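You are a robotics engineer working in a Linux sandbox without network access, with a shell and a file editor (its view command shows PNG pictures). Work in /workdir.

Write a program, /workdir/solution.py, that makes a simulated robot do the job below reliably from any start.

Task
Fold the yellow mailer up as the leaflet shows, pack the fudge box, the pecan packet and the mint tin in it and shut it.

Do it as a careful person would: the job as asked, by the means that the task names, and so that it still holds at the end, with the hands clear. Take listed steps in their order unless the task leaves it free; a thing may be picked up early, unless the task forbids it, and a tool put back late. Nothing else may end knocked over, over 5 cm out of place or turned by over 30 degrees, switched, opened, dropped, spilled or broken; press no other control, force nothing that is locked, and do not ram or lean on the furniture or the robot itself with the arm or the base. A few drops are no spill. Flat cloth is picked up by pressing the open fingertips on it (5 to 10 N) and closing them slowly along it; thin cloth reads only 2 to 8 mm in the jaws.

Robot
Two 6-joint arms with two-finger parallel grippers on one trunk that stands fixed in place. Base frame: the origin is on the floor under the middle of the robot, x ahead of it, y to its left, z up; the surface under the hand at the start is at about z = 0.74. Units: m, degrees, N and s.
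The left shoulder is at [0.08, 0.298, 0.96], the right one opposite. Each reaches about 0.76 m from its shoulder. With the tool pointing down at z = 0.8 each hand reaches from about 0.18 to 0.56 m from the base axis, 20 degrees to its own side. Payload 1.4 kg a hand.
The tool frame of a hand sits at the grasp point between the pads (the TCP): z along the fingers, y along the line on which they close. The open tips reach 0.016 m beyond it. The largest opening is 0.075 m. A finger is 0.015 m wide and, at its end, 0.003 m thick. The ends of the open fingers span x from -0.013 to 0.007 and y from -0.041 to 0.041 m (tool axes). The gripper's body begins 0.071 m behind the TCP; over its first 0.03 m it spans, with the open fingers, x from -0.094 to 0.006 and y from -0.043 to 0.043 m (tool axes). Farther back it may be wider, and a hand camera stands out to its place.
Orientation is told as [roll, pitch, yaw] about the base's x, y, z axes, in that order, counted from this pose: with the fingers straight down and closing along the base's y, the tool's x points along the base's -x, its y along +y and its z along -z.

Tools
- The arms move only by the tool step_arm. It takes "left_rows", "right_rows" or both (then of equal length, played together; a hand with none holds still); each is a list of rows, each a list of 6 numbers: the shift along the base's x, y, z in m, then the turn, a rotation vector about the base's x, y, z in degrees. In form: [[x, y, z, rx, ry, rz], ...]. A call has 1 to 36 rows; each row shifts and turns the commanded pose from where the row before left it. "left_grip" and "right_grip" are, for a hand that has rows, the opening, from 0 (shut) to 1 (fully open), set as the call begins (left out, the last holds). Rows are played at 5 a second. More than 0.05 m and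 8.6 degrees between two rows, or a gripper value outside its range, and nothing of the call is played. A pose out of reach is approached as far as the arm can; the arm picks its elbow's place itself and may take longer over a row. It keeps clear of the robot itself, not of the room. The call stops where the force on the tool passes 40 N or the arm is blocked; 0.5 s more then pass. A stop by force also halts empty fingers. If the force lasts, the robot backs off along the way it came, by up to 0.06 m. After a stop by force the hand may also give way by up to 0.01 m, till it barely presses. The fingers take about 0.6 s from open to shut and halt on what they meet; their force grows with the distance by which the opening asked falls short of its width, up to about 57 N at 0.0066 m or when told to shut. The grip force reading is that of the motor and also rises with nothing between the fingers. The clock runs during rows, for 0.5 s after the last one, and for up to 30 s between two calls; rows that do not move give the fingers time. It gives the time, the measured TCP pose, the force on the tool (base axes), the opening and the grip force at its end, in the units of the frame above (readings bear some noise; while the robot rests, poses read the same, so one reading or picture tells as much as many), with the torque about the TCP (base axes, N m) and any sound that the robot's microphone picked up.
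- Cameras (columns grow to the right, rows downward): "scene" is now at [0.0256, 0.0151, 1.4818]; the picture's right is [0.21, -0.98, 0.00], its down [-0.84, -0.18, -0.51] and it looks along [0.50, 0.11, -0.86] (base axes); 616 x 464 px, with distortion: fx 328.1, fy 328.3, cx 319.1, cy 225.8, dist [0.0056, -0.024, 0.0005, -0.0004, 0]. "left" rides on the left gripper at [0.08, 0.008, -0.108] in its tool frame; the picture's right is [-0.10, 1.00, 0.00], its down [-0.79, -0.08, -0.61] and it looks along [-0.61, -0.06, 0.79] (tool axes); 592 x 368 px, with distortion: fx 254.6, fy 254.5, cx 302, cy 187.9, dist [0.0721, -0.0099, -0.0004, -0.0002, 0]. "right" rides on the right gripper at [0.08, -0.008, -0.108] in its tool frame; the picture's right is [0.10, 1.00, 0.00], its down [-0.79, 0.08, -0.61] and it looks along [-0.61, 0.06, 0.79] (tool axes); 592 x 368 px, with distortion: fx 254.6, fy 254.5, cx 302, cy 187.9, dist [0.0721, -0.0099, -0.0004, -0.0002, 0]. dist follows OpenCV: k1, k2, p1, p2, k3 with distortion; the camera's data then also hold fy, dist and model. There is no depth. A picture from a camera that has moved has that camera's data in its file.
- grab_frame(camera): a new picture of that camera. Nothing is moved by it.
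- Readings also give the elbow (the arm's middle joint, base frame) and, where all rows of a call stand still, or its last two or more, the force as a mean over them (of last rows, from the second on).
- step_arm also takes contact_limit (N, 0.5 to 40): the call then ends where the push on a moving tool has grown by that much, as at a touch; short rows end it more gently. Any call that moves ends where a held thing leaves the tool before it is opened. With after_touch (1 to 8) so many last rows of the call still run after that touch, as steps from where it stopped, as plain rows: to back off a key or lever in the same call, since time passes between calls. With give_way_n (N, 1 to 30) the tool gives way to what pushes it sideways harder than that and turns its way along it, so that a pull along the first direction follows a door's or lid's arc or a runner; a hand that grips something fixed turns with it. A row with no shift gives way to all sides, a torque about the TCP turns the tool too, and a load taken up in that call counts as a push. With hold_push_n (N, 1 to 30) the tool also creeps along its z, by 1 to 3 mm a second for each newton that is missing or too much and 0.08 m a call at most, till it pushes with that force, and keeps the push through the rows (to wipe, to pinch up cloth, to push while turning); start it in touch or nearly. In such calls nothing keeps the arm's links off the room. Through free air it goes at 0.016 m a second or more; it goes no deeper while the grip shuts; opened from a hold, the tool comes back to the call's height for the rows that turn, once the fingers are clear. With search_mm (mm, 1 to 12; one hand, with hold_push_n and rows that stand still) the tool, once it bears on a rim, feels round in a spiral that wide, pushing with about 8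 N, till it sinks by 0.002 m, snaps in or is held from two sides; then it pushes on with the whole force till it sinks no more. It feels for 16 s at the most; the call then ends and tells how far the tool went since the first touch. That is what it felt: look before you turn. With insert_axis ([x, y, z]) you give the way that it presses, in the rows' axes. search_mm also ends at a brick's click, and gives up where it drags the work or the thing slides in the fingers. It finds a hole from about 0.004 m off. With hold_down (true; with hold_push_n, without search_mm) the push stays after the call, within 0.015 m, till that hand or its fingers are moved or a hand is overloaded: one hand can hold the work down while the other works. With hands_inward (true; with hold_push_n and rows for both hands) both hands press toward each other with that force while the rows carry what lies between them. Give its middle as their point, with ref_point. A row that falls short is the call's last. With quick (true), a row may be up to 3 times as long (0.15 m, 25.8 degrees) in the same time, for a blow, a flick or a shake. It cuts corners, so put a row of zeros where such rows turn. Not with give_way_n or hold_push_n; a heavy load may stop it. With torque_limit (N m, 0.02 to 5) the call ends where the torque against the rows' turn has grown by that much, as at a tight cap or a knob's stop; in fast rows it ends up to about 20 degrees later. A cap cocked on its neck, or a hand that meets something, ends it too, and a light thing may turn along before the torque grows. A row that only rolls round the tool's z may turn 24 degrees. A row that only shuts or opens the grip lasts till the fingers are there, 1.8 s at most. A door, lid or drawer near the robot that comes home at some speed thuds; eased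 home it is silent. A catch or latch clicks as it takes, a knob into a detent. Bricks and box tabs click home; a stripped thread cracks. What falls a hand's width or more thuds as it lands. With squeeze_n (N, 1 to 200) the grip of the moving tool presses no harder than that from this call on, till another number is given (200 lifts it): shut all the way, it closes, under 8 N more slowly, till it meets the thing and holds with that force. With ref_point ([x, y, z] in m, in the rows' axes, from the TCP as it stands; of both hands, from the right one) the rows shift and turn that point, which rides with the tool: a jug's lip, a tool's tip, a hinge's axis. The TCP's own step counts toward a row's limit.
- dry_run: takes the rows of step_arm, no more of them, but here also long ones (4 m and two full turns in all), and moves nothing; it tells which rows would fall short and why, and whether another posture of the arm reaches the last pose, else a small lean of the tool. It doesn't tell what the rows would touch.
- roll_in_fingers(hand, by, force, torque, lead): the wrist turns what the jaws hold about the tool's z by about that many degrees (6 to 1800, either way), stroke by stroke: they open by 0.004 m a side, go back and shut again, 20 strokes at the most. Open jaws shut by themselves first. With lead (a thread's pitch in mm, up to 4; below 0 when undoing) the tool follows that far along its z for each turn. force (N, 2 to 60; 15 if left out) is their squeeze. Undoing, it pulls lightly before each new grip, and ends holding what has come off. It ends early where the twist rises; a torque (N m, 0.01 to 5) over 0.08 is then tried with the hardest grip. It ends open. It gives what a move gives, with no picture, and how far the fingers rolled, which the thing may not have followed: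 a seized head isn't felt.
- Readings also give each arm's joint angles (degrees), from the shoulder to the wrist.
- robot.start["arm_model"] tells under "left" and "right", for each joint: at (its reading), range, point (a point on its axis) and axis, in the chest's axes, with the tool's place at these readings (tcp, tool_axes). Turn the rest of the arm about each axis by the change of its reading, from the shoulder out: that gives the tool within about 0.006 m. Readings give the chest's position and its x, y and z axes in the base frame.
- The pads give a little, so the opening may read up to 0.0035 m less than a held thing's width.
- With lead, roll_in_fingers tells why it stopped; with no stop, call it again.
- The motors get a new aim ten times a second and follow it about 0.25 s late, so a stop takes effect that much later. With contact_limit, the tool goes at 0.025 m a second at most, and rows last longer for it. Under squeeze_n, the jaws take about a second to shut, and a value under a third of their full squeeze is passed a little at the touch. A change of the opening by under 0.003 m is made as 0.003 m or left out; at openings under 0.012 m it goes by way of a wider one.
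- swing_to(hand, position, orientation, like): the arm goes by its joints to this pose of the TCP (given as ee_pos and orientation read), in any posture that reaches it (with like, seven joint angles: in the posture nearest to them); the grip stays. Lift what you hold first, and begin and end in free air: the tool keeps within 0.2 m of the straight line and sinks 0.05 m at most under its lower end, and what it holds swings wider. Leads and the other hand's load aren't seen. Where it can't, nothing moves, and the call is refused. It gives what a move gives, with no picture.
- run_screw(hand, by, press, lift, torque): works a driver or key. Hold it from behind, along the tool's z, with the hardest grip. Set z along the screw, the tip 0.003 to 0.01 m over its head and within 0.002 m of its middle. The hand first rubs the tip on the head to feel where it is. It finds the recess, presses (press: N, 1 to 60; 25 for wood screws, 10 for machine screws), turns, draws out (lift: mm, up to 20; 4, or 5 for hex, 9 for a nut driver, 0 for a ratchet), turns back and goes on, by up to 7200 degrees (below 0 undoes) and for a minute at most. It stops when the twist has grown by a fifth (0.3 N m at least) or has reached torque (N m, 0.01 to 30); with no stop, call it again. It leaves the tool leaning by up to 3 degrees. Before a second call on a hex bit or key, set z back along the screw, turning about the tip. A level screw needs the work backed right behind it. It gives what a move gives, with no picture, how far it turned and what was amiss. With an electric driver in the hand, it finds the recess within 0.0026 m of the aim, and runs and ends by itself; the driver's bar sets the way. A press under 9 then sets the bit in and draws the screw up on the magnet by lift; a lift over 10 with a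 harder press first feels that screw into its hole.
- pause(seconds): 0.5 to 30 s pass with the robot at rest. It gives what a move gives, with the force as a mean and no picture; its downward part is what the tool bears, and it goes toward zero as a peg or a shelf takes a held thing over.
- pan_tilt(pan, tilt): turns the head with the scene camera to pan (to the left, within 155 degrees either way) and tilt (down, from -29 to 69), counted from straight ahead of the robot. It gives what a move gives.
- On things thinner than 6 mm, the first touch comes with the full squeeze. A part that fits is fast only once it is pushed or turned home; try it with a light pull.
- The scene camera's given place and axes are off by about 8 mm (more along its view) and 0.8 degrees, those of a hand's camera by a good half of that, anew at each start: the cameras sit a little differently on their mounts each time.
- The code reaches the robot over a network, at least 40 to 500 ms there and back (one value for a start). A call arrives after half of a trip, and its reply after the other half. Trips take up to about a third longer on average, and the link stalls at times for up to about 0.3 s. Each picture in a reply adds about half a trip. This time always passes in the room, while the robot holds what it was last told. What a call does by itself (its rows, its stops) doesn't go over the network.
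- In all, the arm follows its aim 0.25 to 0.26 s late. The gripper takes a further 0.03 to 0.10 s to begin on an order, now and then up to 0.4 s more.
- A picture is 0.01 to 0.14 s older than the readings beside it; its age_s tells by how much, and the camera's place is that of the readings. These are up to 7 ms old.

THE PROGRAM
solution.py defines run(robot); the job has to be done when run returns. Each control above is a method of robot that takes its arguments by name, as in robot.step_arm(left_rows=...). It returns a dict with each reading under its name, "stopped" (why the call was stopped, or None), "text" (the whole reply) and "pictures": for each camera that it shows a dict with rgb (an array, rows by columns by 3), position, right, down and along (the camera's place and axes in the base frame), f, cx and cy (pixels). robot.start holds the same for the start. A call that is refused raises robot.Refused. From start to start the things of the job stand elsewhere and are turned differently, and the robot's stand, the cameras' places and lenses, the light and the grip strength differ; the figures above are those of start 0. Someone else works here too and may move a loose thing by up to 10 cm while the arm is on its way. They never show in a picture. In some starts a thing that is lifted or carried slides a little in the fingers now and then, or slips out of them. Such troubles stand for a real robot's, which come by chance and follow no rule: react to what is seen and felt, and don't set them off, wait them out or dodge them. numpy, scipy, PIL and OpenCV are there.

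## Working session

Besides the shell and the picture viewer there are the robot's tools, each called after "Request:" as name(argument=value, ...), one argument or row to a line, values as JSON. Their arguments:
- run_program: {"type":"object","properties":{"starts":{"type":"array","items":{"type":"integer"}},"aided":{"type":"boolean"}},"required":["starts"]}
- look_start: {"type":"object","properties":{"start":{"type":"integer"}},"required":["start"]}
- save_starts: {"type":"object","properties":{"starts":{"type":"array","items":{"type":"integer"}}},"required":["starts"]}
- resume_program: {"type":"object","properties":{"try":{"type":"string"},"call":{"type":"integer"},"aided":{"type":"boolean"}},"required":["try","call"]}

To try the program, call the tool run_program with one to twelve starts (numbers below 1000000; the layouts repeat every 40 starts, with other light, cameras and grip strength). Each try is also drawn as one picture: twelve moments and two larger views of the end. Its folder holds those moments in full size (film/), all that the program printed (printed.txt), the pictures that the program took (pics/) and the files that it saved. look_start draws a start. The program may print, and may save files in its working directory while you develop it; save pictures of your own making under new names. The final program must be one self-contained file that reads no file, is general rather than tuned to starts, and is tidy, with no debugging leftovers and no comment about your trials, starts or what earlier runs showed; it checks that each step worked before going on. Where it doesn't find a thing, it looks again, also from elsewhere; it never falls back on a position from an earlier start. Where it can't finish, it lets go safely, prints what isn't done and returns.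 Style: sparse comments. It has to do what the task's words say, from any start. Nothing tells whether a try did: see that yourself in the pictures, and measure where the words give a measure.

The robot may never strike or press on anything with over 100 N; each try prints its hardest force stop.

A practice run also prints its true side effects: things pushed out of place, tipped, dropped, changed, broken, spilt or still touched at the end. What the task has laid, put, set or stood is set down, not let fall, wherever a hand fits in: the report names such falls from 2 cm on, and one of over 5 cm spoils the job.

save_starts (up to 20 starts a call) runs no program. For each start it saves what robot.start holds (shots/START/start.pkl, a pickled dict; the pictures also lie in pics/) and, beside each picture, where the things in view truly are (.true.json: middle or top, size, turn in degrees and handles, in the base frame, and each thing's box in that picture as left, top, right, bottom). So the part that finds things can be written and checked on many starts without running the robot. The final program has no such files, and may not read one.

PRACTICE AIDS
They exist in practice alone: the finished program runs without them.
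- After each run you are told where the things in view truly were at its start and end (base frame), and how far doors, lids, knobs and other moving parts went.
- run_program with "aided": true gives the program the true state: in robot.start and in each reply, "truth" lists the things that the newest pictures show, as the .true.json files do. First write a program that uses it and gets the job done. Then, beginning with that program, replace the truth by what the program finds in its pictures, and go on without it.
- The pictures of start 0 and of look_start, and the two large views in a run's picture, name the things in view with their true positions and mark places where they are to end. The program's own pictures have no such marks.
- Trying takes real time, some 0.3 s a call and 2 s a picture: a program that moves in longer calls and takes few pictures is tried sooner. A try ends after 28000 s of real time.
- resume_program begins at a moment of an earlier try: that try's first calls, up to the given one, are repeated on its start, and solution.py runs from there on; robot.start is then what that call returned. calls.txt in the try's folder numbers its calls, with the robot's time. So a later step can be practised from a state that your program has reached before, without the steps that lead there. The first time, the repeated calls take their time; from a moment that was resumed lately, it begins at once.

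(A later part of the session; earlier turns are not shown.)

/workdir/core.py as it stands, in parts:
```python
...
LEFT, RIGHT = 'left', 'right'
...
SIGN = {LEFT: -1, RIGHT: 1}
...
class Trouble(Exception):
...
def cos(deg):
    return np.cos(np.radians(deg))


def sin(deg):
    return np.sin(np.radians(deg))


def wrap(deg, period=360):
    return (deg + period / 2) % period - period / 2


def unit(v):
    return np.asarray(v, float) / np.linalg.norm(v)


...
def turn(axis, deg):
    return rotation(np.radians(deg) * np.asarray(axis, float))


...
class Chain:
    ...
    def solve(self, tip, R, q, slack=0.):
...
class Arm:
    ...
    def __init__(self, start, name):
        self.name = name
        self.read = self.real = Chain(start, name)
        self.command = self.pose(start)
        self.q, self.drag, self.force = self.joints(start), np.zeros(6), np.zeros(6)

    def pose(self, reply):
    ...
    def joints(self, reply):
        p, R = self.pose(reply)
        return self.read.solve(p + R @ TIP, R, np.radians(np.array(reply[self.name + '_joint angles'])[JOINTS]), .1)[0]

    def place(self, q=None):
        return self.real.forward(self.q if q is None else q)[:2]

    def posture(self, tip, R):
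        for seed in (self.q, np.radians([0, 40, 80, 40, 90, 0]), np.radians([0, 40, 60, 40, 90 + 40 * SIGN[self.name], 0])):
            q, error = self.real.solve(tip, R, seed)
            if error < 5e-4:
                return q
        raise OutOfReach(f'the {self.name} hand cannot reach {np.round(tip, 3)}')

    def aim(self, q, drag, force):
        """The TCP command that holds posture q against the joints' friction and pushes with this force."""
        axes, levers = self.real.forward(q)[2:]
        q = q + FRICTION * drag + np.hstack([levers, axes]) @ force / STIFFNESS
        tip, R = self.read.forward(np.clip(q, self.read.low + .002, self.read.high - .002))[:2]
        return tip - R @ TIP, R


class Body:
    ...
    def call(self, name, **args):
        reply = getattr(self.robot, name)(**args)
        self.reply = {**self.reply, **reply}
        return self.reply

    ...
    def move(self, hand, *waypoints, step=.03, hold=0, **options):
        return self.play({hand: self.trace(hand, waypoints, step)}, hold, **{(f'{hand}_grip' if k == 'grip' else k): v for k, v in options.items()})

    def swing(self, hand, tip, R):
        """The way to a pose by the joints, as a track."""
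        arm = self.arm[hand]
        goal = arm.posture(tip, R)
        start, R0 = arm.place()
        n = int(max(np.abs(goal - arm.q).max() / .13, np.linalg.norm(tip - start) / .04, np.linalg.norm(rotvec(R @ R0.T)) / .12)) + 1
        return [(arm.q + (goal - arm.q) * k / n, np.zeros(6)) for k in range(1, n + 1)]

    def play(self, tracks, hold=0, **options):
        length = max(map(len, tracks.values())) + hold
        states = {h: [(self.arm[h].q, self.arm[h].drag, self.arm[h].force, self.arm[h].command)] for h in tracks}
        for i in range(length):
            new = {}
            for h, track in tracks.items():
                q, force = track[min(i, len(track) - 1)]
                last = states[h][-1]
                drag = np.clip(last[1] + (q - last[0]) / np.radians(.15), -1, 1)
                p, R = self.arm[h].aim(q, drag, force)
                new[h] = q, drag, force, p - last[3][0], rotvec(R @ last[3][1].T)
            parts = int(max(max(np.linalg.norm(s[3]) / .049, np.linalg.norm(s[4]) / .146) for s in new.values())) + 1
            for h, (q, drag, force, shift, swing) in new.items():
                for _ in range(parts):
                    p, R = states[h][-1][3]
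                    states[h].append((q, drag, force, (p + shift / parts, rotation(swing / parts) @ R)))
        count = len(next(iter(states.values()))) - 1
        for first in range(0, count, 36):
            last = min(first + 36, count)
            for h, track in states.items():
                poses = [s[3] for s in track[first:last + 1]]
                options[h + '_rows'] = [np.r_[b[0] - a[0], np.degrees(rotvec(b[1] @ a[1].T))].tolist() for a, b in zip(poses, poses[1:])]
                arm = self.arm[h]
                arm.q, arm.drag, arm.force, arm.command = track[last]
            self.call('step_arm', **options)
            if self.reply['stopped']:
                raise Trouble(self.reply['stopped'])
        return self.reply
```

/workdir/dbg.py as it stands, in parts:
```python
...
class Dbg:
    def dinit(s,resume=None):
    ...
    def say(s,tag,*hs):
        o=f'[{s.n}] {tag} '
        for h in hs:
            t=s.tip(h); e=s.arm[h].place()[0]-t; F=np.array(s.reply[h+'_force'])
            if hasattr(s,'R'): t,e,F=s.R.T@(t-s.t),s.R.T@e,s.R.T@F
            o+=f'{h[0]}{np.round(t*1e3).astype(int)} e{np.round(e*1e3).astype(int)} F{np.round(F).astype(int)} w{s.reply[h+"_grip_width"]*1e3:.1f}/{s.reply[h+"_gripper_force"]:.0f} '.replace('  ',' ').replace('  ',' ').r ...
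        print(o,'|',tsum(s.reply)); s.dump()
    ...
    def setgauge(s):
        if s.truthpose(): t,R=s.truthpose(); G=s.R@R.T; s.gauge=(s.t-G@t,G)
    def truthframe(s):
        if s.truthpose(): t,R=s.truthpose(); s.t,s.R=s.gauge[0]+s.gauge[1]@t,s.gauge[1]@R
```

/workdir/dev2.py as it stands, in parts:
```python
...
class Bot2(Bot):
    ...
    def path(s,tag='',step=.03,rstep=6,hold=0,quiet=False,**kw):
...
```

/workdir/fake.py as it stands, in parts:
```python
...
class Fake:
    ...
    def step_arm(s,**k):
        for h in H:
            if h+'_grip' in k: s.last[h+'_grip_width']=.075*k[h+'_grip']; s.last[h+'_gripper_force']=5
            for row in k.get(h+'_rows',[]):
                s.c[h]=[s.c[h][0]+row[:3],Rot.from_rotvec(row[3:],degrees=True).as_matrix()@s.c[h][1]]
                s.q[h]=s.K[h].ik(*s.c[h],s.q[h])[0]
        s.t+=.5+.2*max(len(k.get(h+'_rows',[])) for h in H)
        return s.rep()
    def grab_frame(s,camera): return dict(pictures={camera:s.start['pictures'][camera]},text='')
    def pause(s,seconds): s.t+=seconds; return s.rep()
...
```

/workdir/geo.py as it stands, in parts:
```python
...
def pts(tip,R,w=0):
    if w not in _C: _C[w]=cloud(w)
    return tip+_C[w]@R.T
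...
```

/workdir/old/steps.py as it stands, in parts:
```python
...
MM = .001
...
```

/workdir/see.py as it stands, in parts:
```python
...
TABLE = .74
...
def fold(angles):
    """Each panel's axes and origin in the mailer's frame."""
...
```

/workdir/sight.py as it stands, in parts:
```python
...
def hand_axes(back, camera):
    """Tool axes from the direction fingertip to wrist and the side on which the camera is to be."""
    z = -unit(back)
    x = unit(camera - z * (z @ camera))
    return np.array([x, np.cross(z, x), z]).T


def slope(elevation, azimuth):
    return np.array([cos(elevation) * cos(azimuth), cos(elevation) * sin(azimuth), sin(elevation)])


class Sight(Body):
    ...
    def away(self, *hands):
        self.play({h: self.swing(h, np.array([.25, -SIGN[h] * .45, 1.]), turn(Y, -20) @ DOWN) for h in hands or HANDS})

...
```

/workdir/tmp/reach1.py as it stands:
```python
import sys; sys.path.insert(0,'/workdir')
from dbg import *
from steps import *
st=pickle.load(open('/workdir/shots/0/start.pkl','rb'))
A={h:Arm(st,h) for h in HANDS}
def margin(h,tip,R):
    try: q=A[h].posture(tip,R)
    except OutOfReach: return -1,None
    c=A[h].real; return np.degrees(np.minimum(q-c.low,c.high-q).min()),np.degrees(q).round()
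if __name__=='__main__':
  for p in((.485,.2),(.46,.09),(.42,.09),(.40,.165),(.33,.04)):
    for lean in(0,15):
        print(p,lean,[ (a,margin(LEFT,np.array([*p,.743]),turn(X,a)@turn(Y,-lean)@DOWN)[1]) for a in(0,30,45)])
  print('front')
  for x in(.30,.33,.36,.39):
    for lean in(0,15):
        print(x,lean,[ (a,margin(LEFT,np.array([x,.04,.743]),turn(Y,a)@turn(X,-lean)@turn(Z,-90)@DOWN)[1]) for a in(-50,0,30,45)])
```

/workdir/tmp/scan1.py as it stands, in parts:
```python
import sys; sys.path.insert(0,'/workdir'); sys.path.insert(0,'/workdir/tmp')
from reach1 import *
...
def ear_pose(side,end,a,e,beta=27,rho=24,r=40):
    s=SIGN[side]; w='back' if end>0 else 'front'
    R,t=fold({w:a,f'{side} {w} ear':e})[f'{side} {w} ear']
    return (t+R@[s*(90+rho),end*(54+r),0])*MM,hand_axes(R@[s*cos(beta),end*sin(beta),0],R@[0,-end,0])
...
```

```bash
cd /workdir; cat > tmp/scan2.py <<'E'
import sys; sys.path.insert(0,'/workdir'); sys.path.insert(0,'/workdir/tmp')
from reach1 import *
import geo
def ear_pose(side,end,a,e,beta=32,rho=24,r=36,cam=1):
    s=SIGN[side]; w='back' if end>0 else 'front'
    R,t=fold({w:a,f'{side} {w} ear':e})[f'{side} {w} ear']
    return (t+R@[s*(90+rho),end*(54+r),0])*MM,hand_axes(R@[s*cos(beta),end*sin(beta),0],R@[0,-end*cam,0])
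def score(p,R):
    mg,q=margin(LEFT,p,R)
    if q is None: return -1
    return min(mg,q[2]-25,q[1]+15)
if __name__=='__main__':
  for beta,r,cam in((32,36,1),(55,40,-1)):
    print(beta,r,[int(geo.pts(*ear_pose(LEFT,1,a,e,beta,r=r,cam=cam),0.003)[:,2].min()*1e3) for a,e in ((0,52),(0,62),(45,36),(90,0),(140,0),(145,0),(145,-8))])
    for end in(1,-1):
      for a,e in((0,55),(45,36),(90,0),(143,0)):
        p0,R0=ear_pose(LEFT,end,a,e,beta,r=r,cam=cam); o=[]
        for xc in(.30,.34,.38,.42,.46):
            best=[]
            for yc in(-.12,-.06,0,.06,.12):
                for yaw in range(-50,60,10):
                    Rm=turn(Z,yaw-90); best.append((int(score(Rm@p0+[xc,yc,.74],Rm@R0)),yc,yaw))
            best.sort(reverse=True); g=[b for b in best if b[0]>=10 and b[1]==0]
            o.append(f'{xc}:{best[0]} {(min(b[2] for b in g),max(b[2] for b in g)) if g else "-"}'.replace(' ',''))
        print(end,a,e,'  '.join(o))
E
time python3 tmp/scan2.py
```

```text
32 36 [6, 14, 32, 10, 0, -2, 17]
1 0 55 0.3:(45,0.12,50)(10,50)  0.34:(44,0.12,50)(20,50)  0.38:(46,-0.12,50)(20,50)  0.42:(46,-0.12,50)(30,50)  0.46:(45,-0.12,50)(30,50)
1 45 36 0.3:(50,-0.12,0)(-30,40)  0.34:(53,-0.12,10)(-20,50)  0.38:(53,-0.12,10)(-20,50)  0.42:(57,-0.12,20)(-10,50)  0.46:(57,-0.12,30)(0,50)
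1 90 0 0.3:(41,-0.12,0)(-20,20)  0.34:(42,-0.12,10)(-20,30)  0.38:(45,-0.12,10)(-20,40)  0.42:(50,-0.12,20)(-10,50)  0.46:(51,-0.12,20)(-10,50)
1 143 0 0.3:(27,-0.12,-30)(-20,50)  0.34:(27,-0.06,-20)(-10,-10)  0.38:(33,-0.12,-20)(-10,-10)  0.42:(31,-0.12,-20)(-10,0)  0.46:(33,-0.06,-10)(-10,0)
-1 0 55 0.3:(44,0.06,50)(20,50)  0.34:(46,-0.12,20)(20,50)  0.38:(45,-0.06,30)(20,50)  0.42:(47,-0.12,30)(20,50)  0.46:(46,0,40)(20,50)
-1 45 36 0.3:(48,-0.12,50)(40,50)  0.34:(48,-0.12,50)(40,50)  0.38:(49,-0.12,50)(10,50)  0.42:(51,-0.12,50)(10,50)  0.46:(53,-0.12,50)(10,50)
-1 90 0 0.3:(33,-0.12,50)(-20,0)  0.34:(36,-0.12,-10)(-10,10)  0.38:(38,-0.12,0)(-10,20)  0.42:(40,-0.12,0)(-10,50)  0.46:(47,-0.12,10)(-10,50)
-1 143 0 0.3:(29,0.12,20)(0,30)  0.34:(28,-0.12,20)(0,30)  0.38:(26,-0.06,30)(10,30)  0.42:(30,-0.12,30)(10,40)  0.46:(32,-0.12,30)(10,40)
55 40 [1, 4, 36, 36, 1, -5, 12]
1 0 55 0.3:(10,-0.12,50)-  0.34:(3,-0.12,50)-  0.38:(-1,0.12,50)-  0.42:(-1,0.12,50)-  0.46:(-1,0.12,50)-
1 45 36 0.3:(4,0.12,-20)-  0.34:(2,0.12,-20)-  0.38:(-1,0.12,50)-  0.42:(-1,0.12,50)-  0.46:(-1,0.12,50)-
1 90 0 0.3:(45,0.12,-10)(-40,0)  0.34:(42,0.12,0)(-30,0)  0.38:(41,0.12,0)(-30,0)  0.42:(40,0.12,0)(-20,0)  0.46:(33,0.12,0)(-10,0)
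1 143 0 0.3:(38,-0.12,-40)(-50,-20)  0.34:(41,-0.12,-40)(-50,-10)  0.38:(40,-0.06,-30)(-50,-10)  0.42:(40,0,-20)(-50,0)  0.46:(41,0,-20)(-40,10)
-1 0 55 0.3:(26,0.12,-50)(-50,-50)  0.34:(35,-0.12,-50)(-50,-40)  0.38:(44,-0.12,-50)(-50,20)  0.42:(44,-0.12,-50)(-50,20)  0.46:(46,-0.06,-40)(-50,30)
-1 45 36 0.3:(54,-0.12,-50)(-50,-10)  0.34:(53,-0.06,-50)(-50,0)  0.38:(55,-0.12,-40)(-50,20)  0.42:(58,-0.12,-30)(-50,20)  0.46:(57,-0.12,-20)(-50,20)
-1 90 0 0.3:(47,0,-30)(-50,0)  0.34:(47,0.12,-10)(-50,0)  0.38:(45,0.12,-10)(-40,0)  0.42:(44,0.12,0)(-30,0)  0.46:(43,0.06,-10)(-30,0)
-1 143 0 0.3:(28,0.12,20)(0,10)  0.34:(25,0.12,20)(0,10)  0.38:(19,0.12,20)(10,10)  0.42:(14,0.12,30)(10,10)  0.46:(13,0.06,20)-
real	0m45.862s
user	0m45.990s
sys	0m0.080s
```

```bash
cd /workdir; python3 - <<'E'
s=open('core.py').read()
s=s.replace('''            self.call('step_arm', **options)
            if self.reply['stopped']:
                raise Trouble(self.reply['stopped'])
        return self.reply''','''            self.call('step_arm', **options)
            if self.reply['stopped']:
                for h in tracks:
                    self.arm[h].rest(self.reply)
                if 'contact_limit' not in options:
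                    raise Trouble(self.reply['stopped'])
                break
        return self.reply''')
s=s.replace('''        self.command = self.pose(start)
        self.q, self.drag, self.force = self.joints(start), np.zeros(6), np.zeros(6)
''','''        self.rest(start)

    def rest(self, reply):
        self.command, self.q, self.drag, self.force = self.pose(reply), self.joints(reply), np.zeros(6), np.zeros(6)
''')
s=s.replace('''    def aim(self, q, drag, force):''','''    def margin(self, poses):
        """By how many degrees the joints stay off their limits along these poses."""
        try:
            q, least = self.posture(*poses[0][:2]), 90
        except OutOfReach:
            return -1
        for pose in poses:
            q, error = self.real.solve(*pose[:2], q)
            room = np.degrees(np.r_[q - self.real.low, self.real.high - q, q[1] + .25, q[2] - .4])
            least = min(least, room.min() if error < 5e-4 else -1)
        return least

    def aim(self, q, drag, force):''')
open('core.py','w').write(s)
E
cp steps.py old/steps1.py
cat > steps.py <<'E'
from sight import *

END = {'back': 1, 'front': -1}
EAR = .0483


def laid(x, y, yaw):
    """The mailer's frame for a place on the table; at yaw 0 its lid points away from the robot."""
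    return np.array([x, y, TABLE]), turn(Z, yaw - 90)


def ear_grip(side, wall, up, bent, lean, camera=1):
    """The pinch on an ear in the mailer's frame, with its wall and itself folded by these angles."""
    s, end = SIGN[side], END[wall]
    R, t = fold({wall: up, f'{side} {wall} ear': bent})[f'{side} {wall} ear']
    return MM * (t + R @ [s * 114, end * (84 + lean / 5), 0]), hand_axes(R @ [s * cos(lean), end * sin(lean), 0], R @ [0, -end * camera, 0])


def within(frame, pose):
    return frame[0] + frame[1] @ pose[0], frame[1] @ pose[1]


def span_pose(hinge, inward, camera, lean, roll, width, push=0):
    """Open jaws across a flat panel: one fingertip stays just behind its crease and bears the push."""
    T = turn(np.cross(Z, inward), roll)
    lever = T @ inward * (width / 2 + .0015)
    tip = hinge + .0095 * inward + (.0007 + .006 * sin(abs(lean))) * Z - lever
    return tip, T @ hand_axes(Z * cos(lean) + camera * sin(lean), camera), np.r_[-push * Z, np.cross(lever, -push * Z)]


class Job(Sight):
    def point(self, side, x, y, z):
        """A point of the mailer's frame in mm, with x toward that side."""
        return self.t + MM * self.vector(side, x, y, z)

    def vector(self, side, x, y, z):
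        return self.R @ [SIGN[side] * x, y, z]

    def axes(self, side, elevation, azimuth, camera=(0, -1, 0)):
        return hand_axes(self.vector(side, *slope(elevation, azimuth)), self.vector(side, *camera))

    def lay(self):
        return np.array([*self.t[:2], wrap(self.yaw() + 90)])

    def width(self, hand):
        return self.reply[hand + '_grip_width']

    def hover(self, hand, tip, R, width=0, above=.04):
        self.play({hand: self.swing(hand, tip + above * Z, R)}, **{hand + '_grip': width / .075})

    def lift(self, hand, shift):
        self.arm[hand].q = self.arm[hand].joints(self.reply)
        self.move(hand, (None, None, 0 * Z), (self.tip(hand) + shift,))

    def span(self, hand, place, length, top=34):
        """Catches a flat panel's edge with one finger and rolls it up, so that it stays raised a little."""
        wide = min(.075, length + .016)
        level = -np.degrees(.0035 / wide)
        tip, R, _ = span_pose(*place, level, wide)
        self.hover(hand, tip, R, wide)
        self.move(hand, (tip + .011 * Z,), step=.02, hold=1)
        self.move(hand, span_pose(*place, level, wide, 1), span_pose(*place, level, wide, 12), step=.004, hold=1)
        for _ in range(4):
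            self.move(hand, span_pose(*place, level, length + .008, 12), step=.002, hold=6, grip=(length - .012) / .075, squeeze_n=8)
            self.say('caught', hand)
            width = self.width(hand)
            self.move(hand, *[span_pose(*place, a, width, 12) for a in np.linspace(0, top, 6)], step=.01)
            self.say('rolled', hand)
            held = self.reply[hand + '_gripper_force'] > 2
            self.move(hand, span_pose(*place, top, wide, 12), grip=wide / .075, step=.01, hold=2)
            if held:
                break
            self.move(hand, span_pose(*place, level, wide, 12), step=.01, hold=1)
        self.lift(hand, .012 * Z)
        self.move(hand, (self.tip(hand) + .05 * unit(Z - .7 * place[1]),))
        self.say('spanned', hand)

    def scoop(self, hand, side, wall, lean, camera=1, raised=20):
        """Brings one finger under a raised ear and pinches it."""
        tip, R = within((self.t, self.R), ear_grip(side, wall, 0, 55, lean, camera))
        way = self.vector(side, *slope(np.clip(2.2 * (raised - 20), 0, 55), 0))
        self.hover(hand, tip + .03 * way, R, .045, .03)
        self.move(hand, (tip + .03 * way,), (tip,), step=.008, hold=1)
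        self.say('scooped', hand)
        self.move(hand, (None,), grip=0, squeeze_n=200, hold=5)
        self.say('pinched', hand)
        return self.width(hand) > .001

    def carry(self, hand, grip, stages, push=3):
        """Leads the pinched mailer through stages (x, y, yaw, wall angle, ear angle)."""
        poses = []
        for a, b in zip(stages, stages[1:]):
            a, b = np.array(a, float), np.array(b, float)
            n = int(np.abs((b - a) / [.02, .02, 6, 6, 6]).max()) + 1
            for u in np.arange(1, n + 1) / n:
                s = a + u * (b - a)
                poses.append((*within(laid(*s[:3]), grip(*s[3:])), -push * Z))
        self.move(hand, *poses, hold=1)
        self.t, self.R = laid(*stages[-1][:3])

    def release(self, hand, width=.03):
        self.move(hand, (None, None, 0 * Z), hold=1)
        self.move(hand, (None,), grip=width / .075, hold=3)
        tip, R = self.arm[hand].place()
        self.move(hand, (tip - .05 * R[:, 2],))
E
cat > solution.py <<'E'
import sys; sys.path.insert(0,'/workdir')
from dbg import *
from steps import *
class B(Dbg,Job):
    pass
def run(robot):
    b=B(robot); b.dinit(('023',25)); b.setgauge(); h=LEFT
    b.span(h,(b.point(h,90,82,0),b.vector(h,-1,0,0),b.vector(h,0,-1,0),12),EAR)
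    b.truthframe()
    b.scoop(h,h,'back',-15)
    b.truthframe()
    g=lambda a,e: ear_grip(h,'back',a,e,-15)
    b.carry(h,g,[(*b.lay(),0,55),(.38,-.03,30,0,55)]); b.say('carried',h)
    b.release(h); b.say('rel',h); b.truthframe()
    b.scoop(h,h,'back',32,raised=25); b.truthframe()
    g=lambda a,e: ear_grip(h,'back',a,e,32)
    S=[(*b.lay(),0,55),(.38,-.04,28,15,52),(.38,-.05,25,30,48),(.39,-.05,20,45,36),(.39,-.06,15,60,22),(.40,-.06,10,75,10),(.40,-.06,5,90,0),(.40,-.06,-2,115,0),(.40,-.06,-8,143,-5)]
    for i in range(0,len(S)-1,2):
        b.carry(h,g,S[i:i+3]); b.say(f'wall {S[i+2]}',h)
    b.call('grab_frame',camera='scene')
    b.carry(h,g,[S[-1],S[-2],(.42,-.06,10,82,0),(.44,-.04,30,82,0)]); b.say('back',h)
    b.release(h); b.say('rel',h)
    b.call('grab_frame',camera='scene')
E
python3 fake.py | tail -5
```

```text
[33] spanned l[-144 64 54] e[6 3 -6] F[-1 0 -1] w64.3/5  | M[0.4, 0.108, 0.741] y-89 t0 
[35] scooped l[-103 82 25] e[-1 -1 -4] F[-1 0 -1] w45.0/5  | M[0.4, 0.108, 0.741] y-89 t0 
[36] pinched l[-103 82 25] e[-1 -1 -4] F[-1 0 -1] w0.0/5  | M[0.4, 0.108, 0.741] y-89 t0 
[37] carried l[-117 74 12] e[13 7 9] F[-1 1 -1] w0.0/5  | M[0.4, 0.108, 0.741] y-89 t0 
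[40] rel l[-136 64 61] e[5 4 -1] F[-1 1 -1] w30.0/5  | M[0.4, 0.108, 0.741] y-89 t0 Traceback (most recent call last):
  File "/workdir/fake.py", line 28, in <module>
    os.chdir('/workdir/tmp'); f=Fake(int(sys.argv[1]) if len(sys.argv)>1 else 0); runpy.run_path('/workdir/solution.py')['run'](f); print('ok t',f.t)
                                                                                  ~~~~~~~~~~~~~~~~~~~~~~~~~~~~~~~~~~~~~~~~~~~~~^^^
  File "/workdir/solution.py", line 15, in run
    b.scoop(h,h,'back',32,raised=25); b.truthframe()
    ~~~~~~~^^^^^^^^^^^^^^^^^^^^^^^^^
  File "/workdir/steps.py", line 82, in scoop
    self.hover(hand, tip + .03 * way, R, .045, .03)
    ~~~~~~~~~~^^^^^^^^^^^^^^^^^^^^^^^^^^^^^^^^^^^^^
  File "/workdir/steps.py", line 49, in hover
    self.play({hand: self.swing(hand, tip + above * Z, R)}, **{hand + '_grip': width / .075})
                     ~~~~~~~~~~^^^^^^^^^^^^^^^^^^^^^^^^^^
  File "/workdir/core.py", line 184, in swing
    goal = arm.posture(tip, R)
  File "/workdir/core.py", line 121, in posture
    raise OutOfReach(f'the {self.name} hand cannot reach {np.round(tip, 3)}')
core.OutOfReach: the left hand cannot reach [0.492 0.255 0.797]
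```

```bash
cd /workdir; sed -i 's/        if s.truthpose(): t,R=s.truthpose(); s.t,s.R=/        if s.truthpose() and not s.fake: t,R=s.truthpose(); s.t,s.R=/' dbg.py; python3 fake.py | tail -3
```

```text
[49] back l[-125 52 27] e[11 7 11] F[-1 1 -1] w0.0/5  | M[0.4, 0.108, 0.741] y-89 t0 
[52] rel l[-160 59 66] e[4 4 -2] F[-1 1 -1] w30.0/5  | M[0.4, 0.108, 0.741] y-89 t0 
ok t 53.6
```

Request:
resume_program(
  try="023_start0",
  call=25,
  aided=true,
)

```text
start 0: the program ran to its end; ended at 119 s after 28 calls; force stops 0; side effects: none; picture: runs/039_start0/film.png
truly, at the start (base frame, m): yellow mailer middle [0.4, 0.108, 0.741], turned -89.0 degrees; fudge box middle [0.301, 0.407, 0.749], turned -158.0 degrees; yellow mailer inside top [0.404, 0.108, 0.743], turned -89.0 degrees; pecan packet middle [0.553, 0.327, 0.748], turned -106.0 degrees; mint tin middle [0.438, -0.321, 0.748], turned 178.0 degrees; yellow mailer right front ear middle [0.317, -0.007, 0.741], turned to -0.0 degrees (shut 90.0, open 0.0); yellow mailer left front ear middle [0.313, 0.22, 0.741], turned to -0.0 degrees (shut 90.0, open 0.0); yellow mailer right outer wall middle [0.402, -0.018, 0.741], turned to -0.0 degrees (shut 90.0, open 0.0); yellow mailer front wall middle [0.314, 0.106, 0.741], turned to 0.0 degrees (shut 90.0, open 0.0); yellow mailer right wall top middle [0.403, -0.054, 0.741], turned to 0.0 degrees (shut 90.0, open 0.0); yellow mailer left wall top middle [0.398, 0.27, 0.741], turned to 0.0 degrees (shut 90.0, open 0.0); yellow mailer right inner wall middle [0.403, -0.089, 0.741], turned to 0.0 degrees (shut 90.0, open 0.0); yellow mailer left inner wall middle [0.397, 0.305, 0.741], turned to 0.0 degrees (shut 90.0,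 open 0.0); yellow mailer left outer wall middle [0.398, 0.234, 0.741], turned to -0.0 degrees (shut 90.0, open 0.0); yellow mailer left back ear middle [0.483, 0.223, 0.741], turned to 0.0 degrees (shut 90.0, open 0.0); yellow mailer right back ear middle [0.487, -0.004, 0.741], turned to 0.0 degrees (shut 90.0, open 0.0)
truly, at the end (base frame, m): yellow mailer middle [0.395, -0.057, 0.741], turned -78.0 degrees; fudge box middle [0.301, 0.407, 0.749], turned -158.0 degrees; yellow mailer inside top [0.399, -0.056, 0.743], turned -78.0 degrees; pecan packet middle [0.553, 0.327, 0.748], turned -106.0 degrees; mint tin middle [0.438, -0.329, 0.748], turned -173.0 degrees; yellow mailer left back ear middle [0.43, 0.066, 0.773], turned to 14.5 degrees (shut 90.0, open 0.0); yellow mailer left inner wall middle [0.353, 0.136, 0.743], turned to -0.0 degrees (shut 90.0, open 0.0); yellow mailer left wall top middle [0.361, 0.101, 0.742], turned to 1.1 degrees (shut 90.0, open 0.0); yellow mailer left outer wall middle [0.368, 0.066, 0.742], turned to 0.4 degrees (shut 90.0, open 0.0); yellow mailer left lid wing middle [0.471, 0.068, 0.849], turned to -7.6 degrees (shut 90.0, open 0.0); yellow mailer left front ear middle [0.288, 0.036, 0.742], turned to 1.2 degrees (shut 90.0, open 0.0); yellow mailer back wall middle [0.46, -0.043, 0.772], turned to 68.4 degrees (shut 90.0, open 0.0); yellow mailer lid middle [0.491, -0.036, 0.85], turned to -1.3 degrees (shut 90.0, open 0.0); yellow mailer tuck flap middle [0.522, -0.029, 0.925], turned to -0.0 degrees (shut 90.0, open 0.0); yellow mailer front wall middle [0.311, -0.075, 0.742], turned to 0.4 degrees (shut 90.0, open 0.0); yellow mailer right lid wing middle [0.514, -0.139, 0.85], turned to 0.5 degrees (shut 90.0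, open 0.0)
truly, parts that move: yellow mailer right front ear turns from 90 (shut) to 0 (open) degrees: -0 at the start, -0 to -0 on the way, -0 at the end; yellow mailer left front ear turns from 90 (shut) to 0 (open) degrees: -0 at the start, -0 to 2.7 on the way, 1.2 at the end; yellow mailer right outer wall turns from 90 (shut) to 0 (open) degrees: -0 at the start, -0 to -0 on the way, -0 at the end; yellow mailer front wall turns from 90 (shut) to 0 (open) degrees: 0 at the start, 0 to 0.4 on the way, 0.4 at the end; yellow mailer right wall top turns from 90 (shut) to 0 (open) degrees: 0 at the start, 0 to 0 on the way, 0 at the end; yellow mailer left wall top turns from 90 (shut) to 0 (open) degrees: 0 at the start, -0.1 to 1.2 on the way, 1.1 at the end; yellow mailer right inner wall turns from 90 (shut) to 0 (open) degrees: 0 at the start, 0 to 0 on the way, 0 at the end; yellow mailer left inner wall turns from 90 (shut) to 0 (open) degrees: 0 at the start, -0.1 to 0 on the way, -0 at the end
[29] caught l[-115 79 5] e[5 3 -4] F[-1 -3 17] w57.3/6  | M[0.4, 0.11, 0.742] y-89 t0 
[30] rolled l[-107 79 22] e[2 3 -3] F[-2 -2 14] w45.6/8  | M[0.4, 0.107, 0.742] y-89 t0 lbe=36 
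[33] spanned l[-152 78 78] e[4 1 -1] F[0 1 -1] w64.4/0  | M[0.4, 0.107, 0.742] y-89 t0 lbe=10 
[35] scooped l[-104 80 20] e[0 1 1] F[-1 2 0] w45.2/0  | M[0.4, 0.096, 0.742] y-90 t0 lbe=12 
[36] pinched l[-95 82 36] e[-9 -1 -15] F[0 0 5] w2.0/58  | M[0.402, 0.082, 0.742] y-90 t0 lbe=48 
[37] carried l[-92 86 35] e[-12 -5 -14] F[0 1 6] w2.0/57  | M[0.385, -0.059, 0.741] y-63 t0 lbe=48 
[40] rel l[-129 70 64] e[-2 -2 -3] F[1 0 0] w30.0/0  | M[0.387, -0.061, 0.742] y-63 t0 lbe=25 
[42] scooped l[-104 93 22] e[0 -3 -1] F[-2 -3 1] w44.9/0  | M[0.387, -0.062, 0.741] y-63 t0 lbe=25 
[43] pinched l[-96 95 29] e[-8 -5 -8] F[0 -1 0] w2.0/57  | M[0.395, -0.071, 0.742] y-63 t0 lbe=52 
[44] wall (0.38, -0.05, 25, 30, 48) l[-112 62 40] e[6 14 -5] F[-2 2 6] w2.0/57  | M[0.351, -0.066, 0.741] y-66 t0 B=24 lbe=48 
[45] wall (0.39, -0.06, 15, 60, 22) l[-115 39 41] e[3 25 -3] F[-3 -1 8] w2.0/57  | M[0.348, -0.08, 0.742] y-76 t0 B=51 lbe=20 lw=-4 
[46] wall (0.4, -0.06, 5, 90, 0) l[-110 38 43] e[-4 16 -6] F[-1 -4 5] w2.0/57  | M[0.352, -0.075, 0.746] y-96 t3 B=84 lfe=3 lbe=8 lo=3 L=-1 lw=-14 
[47] wall (0.4, -0.06, -8, 143, -5) l[-105 14 31] e[-9 12 -6] F[-3 -2 10] w2.3/57  | M[0.367, -0.079, 0.742] y-104 t0 B=138 lfe=1 lbe=-2 rbe=-3 lt=1 lw=-21 
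[49] back l[-112 53 44] e[-2 7 -7] F[0 0 3] w2.0/57  | M[0.395, -0.057, 0.746] y-78 t3 B=81 lfe=3 lbe=14 rbe=-1 lo=3 lt=1 L=-2 lw=-8 
[52] rel l[-156 68 67] e[-1 -5 -3] F[1 1 -1] w30.0/0  | M[0.395, -0.057, 0.741] y-78 t0 B=68 lfe=1 lbe=14 lt=1 L=-1 lw=-8
```

View /workdir/runs/039_start0/film.png

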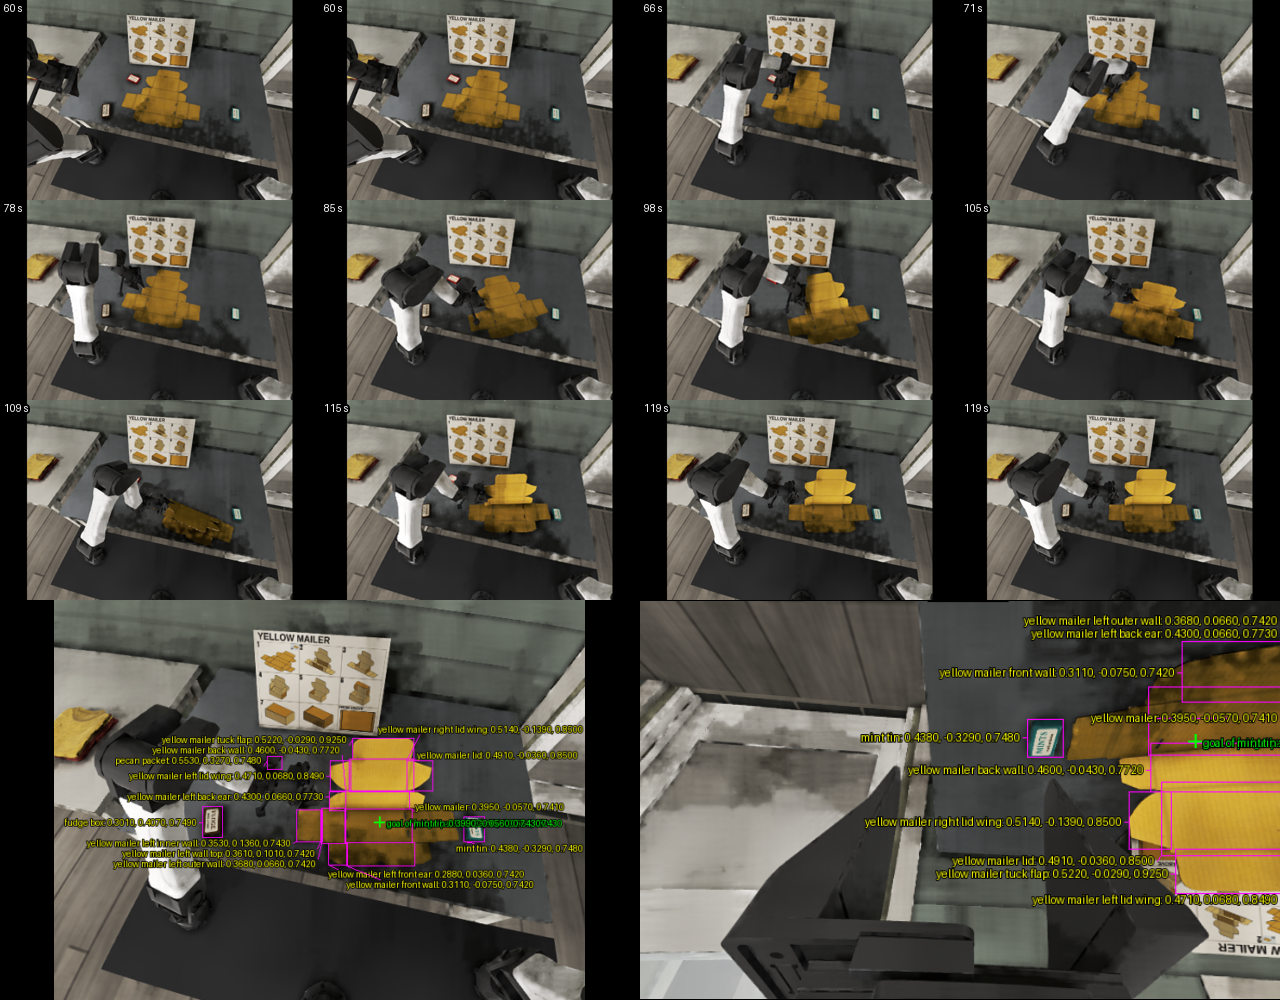

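```bash
cd /workdir; python3 - <<'E'
s=open('steps.py').read()
s=s.replace("R @ [s * 114, end * (84 + lean / 5), 0])","R @ [s * 119, end * (85 + lean / 6), 0])")
a=s.index("    def span(self"); b=s.index("    def carry(self")
s=s[:a]+'''    def span(self, hand, place, length, top=36):
        """Catches a flat panel's edge with one finger and rolls it up, so that it stays raised a little."""
        wide = min(.075, length + .016)
        level = -np.degrees(.0035 / wide)
        tip, R, _ = span_pose(*place, level, wide)
        self.hover(hand, tip, R, wide)
        self.move(hand, (tip + .011 * Z,), step=.02, hold=1)
        self.move(hand, span_pose(*place, level, wide, 1), span_pose(*place, level, wide, 12), step=.004, hold=1)
        held = 0
        for _ in range(5):
            self.move(hand, span_pose(*place, level, length + .008, 12), step=.002, hold=6, grip=(length - .012) / .075, squeeze_n=8)
            width = self.width(hand)
            self.move(hand, *[span_pose(*place, a, width, 12) for a in np.linspace(0, top, 6)], step=.01)
            self.say('rolled', hand)
            held += self.reply[hand + '_gripper_force'] > 2
            self.move(hand, span_pose(*place, top, wide, 12), grip=wide / .075, step=.01, hold=2)
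            if held == 2:
                break
            self.move(hand, span_pose(*place, level, wide, 12), step=.01, hold=1)
        self.lift(hand, .012 * Z)
        self.move(hand, (self.tip(hand) + .05 * unit(Z - .7 * place[1]),))
        self.say('spanned', hand)

    def scoop(self, hand, side, wall, lean, camera=1, raised=20):
        """Brings one finger under a raised ear and pinches it."""
        tip, R = within((self.t, self.R), ear_grip(side, wall, 0, 55, lean, camera))
        out, across = self.vector(side, 1, 0, 0), self.vector(side, -sin(55), 0, cos(55))
        low = self.point(side, 90 + 48 * cos(raised), 0, max(3, 48 * sin(raised) - 15)) - .019 * cos(55) * out + .0225 * across
        start = tip + out * ((low - tip) @ out) + Z * (low - tip)[2]
        way = self.vector(side, *slope(np.clip(2.2 * (raised - 20), 0, 55), 0))
        self.hover(hand, start + .03 * way, R, .045, .03)
        self.move(hand, (start + .03 * way,), (start,), step=.008, hold=1)
        self.say('scooped', hand)
        self.move(hand, (tip,), grip=0, squeeze_n=200, step=.003, hold=4)
        self.say('pinched', hand)
        return self.width(hand) > .001

    def pinch(self, hand, tip, R, width=.04):
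        self.hover(hand, tip - .04 * R[:, 2], R, width, .02)
        self.move(hand, (tip - .04 * R[:, 2],), (tip,), step=.01, hold=1)
        self.move(hand, (None,), grip=0, squeeze_n=200, hold=4)
        self.say('pinched', hand)
        return self.width(hand) > .001

    def sweep(self, hand, wall, up):
        """Pushes an ear in with the fingertips, as far as its crease goes."""
        s, end = SIGN[hand], END[wall]

        def pose(bent, gap=0):
            R, t = fold({wall: up, f'{hand} {wall} ear': bent})[f'{hand} {wall} ear']
            tip = MM * (t + R @ [s * 124, end * 70, -4 - gap])
            return self.t + self.R @ tip, self.axes(hand, 55, end * np.interp(bent, [0, 140], [10, -20]), (0, 0, 1))
        tip, R = pose(0, 16)
        self.hover(hand, tip + self.vector(hand, .045, 0, 0), R, 0, .05)
        self.move(hand, (tip + self.vector(hand, .045, 0, .005),), (tip,), step=.015)
        self.say('behind', hand)
        self.move(hand, *map(pose, range(0, 91, 10)), step=.01)
        self.say('90', hand)
        self.move(hand, *map(pose, range(100, 151, 10)), step=.01, hold=1)
        self.say('swept', hand)
        self.move(hand, pose(120, 6), (self.point(hand, 125, end * 18, 30),), (self.point(hand, 150, end * 18, 80),), step=.02)
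        self.say('out', hand)

'''+s[b:]
open('steps.py','w').write(s)
E
cat > solution.py <<'E'
import sys; sys.path.insert(0,'/workdir')
from dbg import *
from steps import *
class B(Dbg,Job):
    pass
def run(robot):
    b=B(robot); b.dinit(('039',40)); h=LEFT; b.truthframe()
    b.scoop(h,h,'back',28,raised=25); b.truthframe()
    g=lambda a,e: ear_grip(h,'back',a,e,28)
    S=[(*b.lay(),0,55),(.38,-.02,28,15,52),(.38,-.02,25,30,48),(.39,-.02,20,45,36),(.39,-.02,15,60,22),(.40,-.02,10,75,10),(.40,-.02,5,90,0),(.40,-.02,-2,115,-3),(.40,-.02,-8,147,-10)]
    b.carry(h,g,S[:7],2); b.say('90',h)
    b.carry(h,g,S[6:],2); b.say('top',h)
    b.carry(h,g,[S[-1],S[-2],(.42,0,10,80,0)],2); b.say('back',h)
    b.carry(h,g,[(.42,0,10,80,0),(.44,0.02,30,72,0)],0); b.say('back',h)
    b.release(h); b.say('rel',h); b.truthframe()
    b.span(h,(b.point(h,90,-82,0),b.vector(h,-1,0,0),b.vector(h,0,-1,0),8),EAR); b.truthframe()
    b.scoop(h,h,'front',28); b.truthframe()
    g=lambda a,e: ear_grip(h,'front',a,e,28)
    S=[(*b.lay(),0,55),(.43,-.0,30,15,52),(.43,-.02,30,30,48),(.43,-.02,28,45,36),(.42,-.02,25,60,22),(.42,-.02,20,75,10),(.42,-.02,18,90,0),(.42,-.02,20,115,-3),(.42,-.02,22,147,-10)]
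    b.carry(h,g,S[:7],2); b.say('90',h)
    b.carry(h,g,S[6:],2); b.say('top',h)
    b.carry(h,g,[S[-1],S[-2],(.41,0,15,85,0)],2); b.say('back',h)
    b.carry(h,g,[(.41,0,15,85,0),(.39,0.03,0,82,0)],0); b.say('back',h)
    b.release(h); b.say('rel',h); b.truthframe()
    g=lambda a,e: ear_grip(h,'back',a,e,28)
    b.pinch(h,*within((b.t,b.R),g(70,5))); b.truthframe()
    b.carry(h,g,[(*b.lay(),70,5),(*b.lay(),75,0)],8); b.say('held',h); b.truthframe()
    b.sweep(RIGHT,'back',75); b.truthframe()
    b.sweep(RIGHT,'front',82)
    b.call('grab_frame',camera='scene')
E
python3 fake.py | tail -3
```

```text
[46] back l[-124 56 25] e[5 4 12] F[-1 0 -1] w0.0/5  | M[0.387, -0.061, 0.742] y-63 t0 lbe=25 
[47] back l[-121 67 39] e[2 -2 -3] F[-1 1 -1] w0.0/5  | M[0.387, -0.061, 0.742] y-63 t0 lbe=25 
[50] rel l[-161 77 67] e[-2 -5 -9] F[-1 1 -1] w30.0/5  | M[0.387, -0.061, 0.742] y-63 t0 lbe=25 Traceback (most recent call last):
  File "/workdir/fake.py", line 28, in <module>
    os.chdir('/workdir/tmp'); f=Fake(int(sys.argv[1]) if len(sys.argv)>1 else 0); runpy.run_path('/workdir/solution.py')['run'](f); print('ok t',f.t)
                                                                                  ~~~~~~~~~~~~~~~~~~~~~~~~~~~~~~~~~~~~~~~~~~~~~^^^
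  File "/workdir/solution.py", line 16, in run
    b.span(h,(b.point(h,90,-82,0),b.vector(h,-1,0,0),b.vector(h,0,-1,0),8),EAR); b.truthframe()
    ~~~~~~^^^^^^^^^^^^^^^^^^^^^^^^^^^^^^^^^^^^^^^^^^^^^^^^^^^^^^^^^^^^^^^^^^^^^
  File "/workdir/steps.py", line 67, in span
    self.move(hand, *[span_pose(*place, a, width, 12) for a in np.linspace(0, top, 6)], step=.01)
    ~~~~~~~~~^^^^^^^^^^^^^^^^^^^^^^^^^^^^^^^^^^^^^^^^^^^^^^^^^^^^^^^^^^^^^^^^^^^^^^^^^^^^^^^^^^^^
  File "/workdir/core.py", line 179, in move
    return self.play({hand: self.trace(hand, waypoints, step)}, hold, **{(f'{hand}_grip' if k == 'grip' else k): v for k, v in options.items()})
                            ~~~~~~~~~~^^^^^^^^^^^^^^^^^^^^^^^
  File "/workdir/core.py", line 173, in trace
    raise OutOfReach(f'the {hand} hand cannot reach {np.round(goal[0], 3)}')
core.OutOfReach: the left hand cannot reach [0.321 0.062 0.753]
```

```bash
cd /workdir; python3 - <<'E'
s=open('steps.py').read()
s=s.replace('''    def scoop(self''','''    def plan_span(self, side, wall):
        """The best margin, hand and place for spanning that ear."""
        plans = []
        for hand in HANDS:
            for camera in (-1, 1):
                for lean in (0, 8, -8, 16):
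                    place = self.point(side, 90, END[wall] * 82, 0), self.vector(side, -1, 0, 0), self.vector(side, 0, camera, 0), lean
                    poses = [span_pose(*place, roll, .05) for roll in (-3, 18, 36)]
                    poses.append((poses[-1][0] + .05 * Z, poses[-1][1]))
                    plans.append((min(self.arm[hand].margin(poses), 25) - abs(lean) / 4, hand, place))
        return max(plans, key=lambda plan: plan[0])

    def scoop(self''')
open('steps.py','w').write(s)
s=open('solution.py').read()
s=s.replace("    b.span(h,(b.point(h,90,-82,0),b.vector(h,-1,0,0),b.vector(h,0,-1,0),8),EAR); b.truthframe()","    m,k,place=b.plan_span(h,'front'); print(m,k,place[2:]); b.away(h); b.span(k,place,EAR); b.away(k); b.truthframe()")
open('solution.py','w').write(s)
E
python3 fake.py | tail -13 | cut -c1-100
```

```text
[56] rolled r[-73 -105 -40] e[-23 23 52] F[0 0 0] w36.3/5  | M[0.387, -0.061, 0.742] y-63 t0 lbe=25 
[60] rolled r[-73 -105 -40] e[-23 23 52] F[0 0 0] w36.3/5  | M[0.387, -0.061, 0.742] y-63 t0 lbe=25 
[63] spanned r[-125 -82 62] e[2 -4 -10] F[0 0 0] w64.3/5  | M[0.387, -0.061, 0.742] y-63 t0 lbe=25 
[66] scooped l[-105 -90 10] e[-1 0 6] F[-1 1 -1] w45.0/5  | M[0.387, -0.061, 0.742] y-63 t0 lbe=25 
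[67] pinched l[-111 -89 26] e[4 0 -1] F[-1 1 -1] w0.0/5  | M[0.387, -0.061, 0.742] y-63 t0 lbe=25 
[68] 90 l[-125 -59 25] e[6 5 12] F[-1 0 -1] w0.0/5  | M[0.387, -0.061, 0.742] y-63 t0 lbe=25 
[69] top l[-122 -27 16] e[3 0 9] F[-1 0 -1] w0.0/5  | M[0.387, -0.061, 0.742] y-63 t0 lbe=25 
[70] back l[-125 -61 33] e[6 4 4] F[-1 0 -1] w0.0/5  | M[0.387, -0.061, 0.742] y-63 t0 lbe=25 
[71] back l[-119 -58 35] e[0 -1 1] F[-1 0 -1] w0.0/5  | M[0.387, -0.061, 0.742] y-63 t0 lbe=25 
[74] rel l[-165 -55 66] e[2 -7 -6] F[-1 0 -1] w30.0/5  | M[0.387, -0.061, 0.742] y-63 t0 lbe=25 
[77] pinched l[-115 64 42] e[-4 0 -6] F[-1 0 -1] w0.0/5  | M[0.387, -0.061, 0.742] y-63 t0 lbe=25 
[78] held l[-131 54 0] e[12 10 35] F[-1 0 -1] w0.0/5  | M[0.387, -0.061, 0.742] y-63 t0 lbe=25 
[80] behind r[121 75 5] e[3 3 6] F[0 0 0] w0.0/5  | M[0.387, -0.061, 0.742] y-63 t0 lbe=25 Traceback (most recent call last):
  File "/workdir/fake.py", line 28, in <module>
    os.chdir('/workdir/tmp'); f=Fake(int(sys.argv[1]) if len(sys.argv)>1 else 0); runpy.run_path('/workdir/solution.py')['run'](f); print('ok t',f.t)
                                                                                  ~~~~~~~~~~~~~~~~~~~~~~~~~~~~~~~~~~~~~~~~~~~~~^^^
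  File "/workdir/solution.py", line 28, in run
    b.sweep(RIGHT,'back',75); b.truthframe()
    ~~~~~~~^^^^^^^^^^^^^^^^^
  File "/workdir/steps.py", line 123, in sweep
    self.move(hand, *map(pose, range(0, 91, 10)), step=.01)
    ~~~~~~~~~^^^^^^^^^^^^^^^^^^^^^^^^^^^^^^^^^^^^^^^^^^^^^^
  File "/workdir/core.py", line 179, in move
    return self.play({hand: self.trace(hand, waypoints, step)}, hold, **{(f'{hand}_grip' if k == 'grip' else k): v for k, v in options.items()})
                            ~~~~~~~~~~^^^^^^^^^^^^^^^^^^^^^^^
  File "/workdir/core.py", line 173, in trace
    raise OutOfReach(f'the {hand} hand cannot reach {np.round(goal[0], 3)}')
core.OutOfReach: the right hand cannot reach [ 0.415 -0.064  0.766]
```

```bash
cd /workdir; sed -i 's/end \* np.interp(bent, \[0, 140\], \[10, -20\]), (0, 0, 1))/end * np.interp(bent, [0, 140], [10, -20]), (-1, -.6, .8))/' steps.py; python3 fake.py | tail -4 | cut -c1-100
```

```text
[86] 90 r[91 -25 20] e[3 2 2] F[0 0 0] w0.0/5  | M[0.387, -0.061, 0.742] y-63 t0 lbe=25 
[87] swept r[59 -37 26] e[3 1 -6] F[0 0 0] w0.0/5  | M[0.387, -0.061, 0.742] y-63 t0 lbe=25 
[88] out r[153 -13 87] e[-3 -5 -7] F[0 0 0] w0.0/5  | M[0.387, -0.061, 0.742] y-63 t0 lbe=25 
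ok t 110.20000000000003
```

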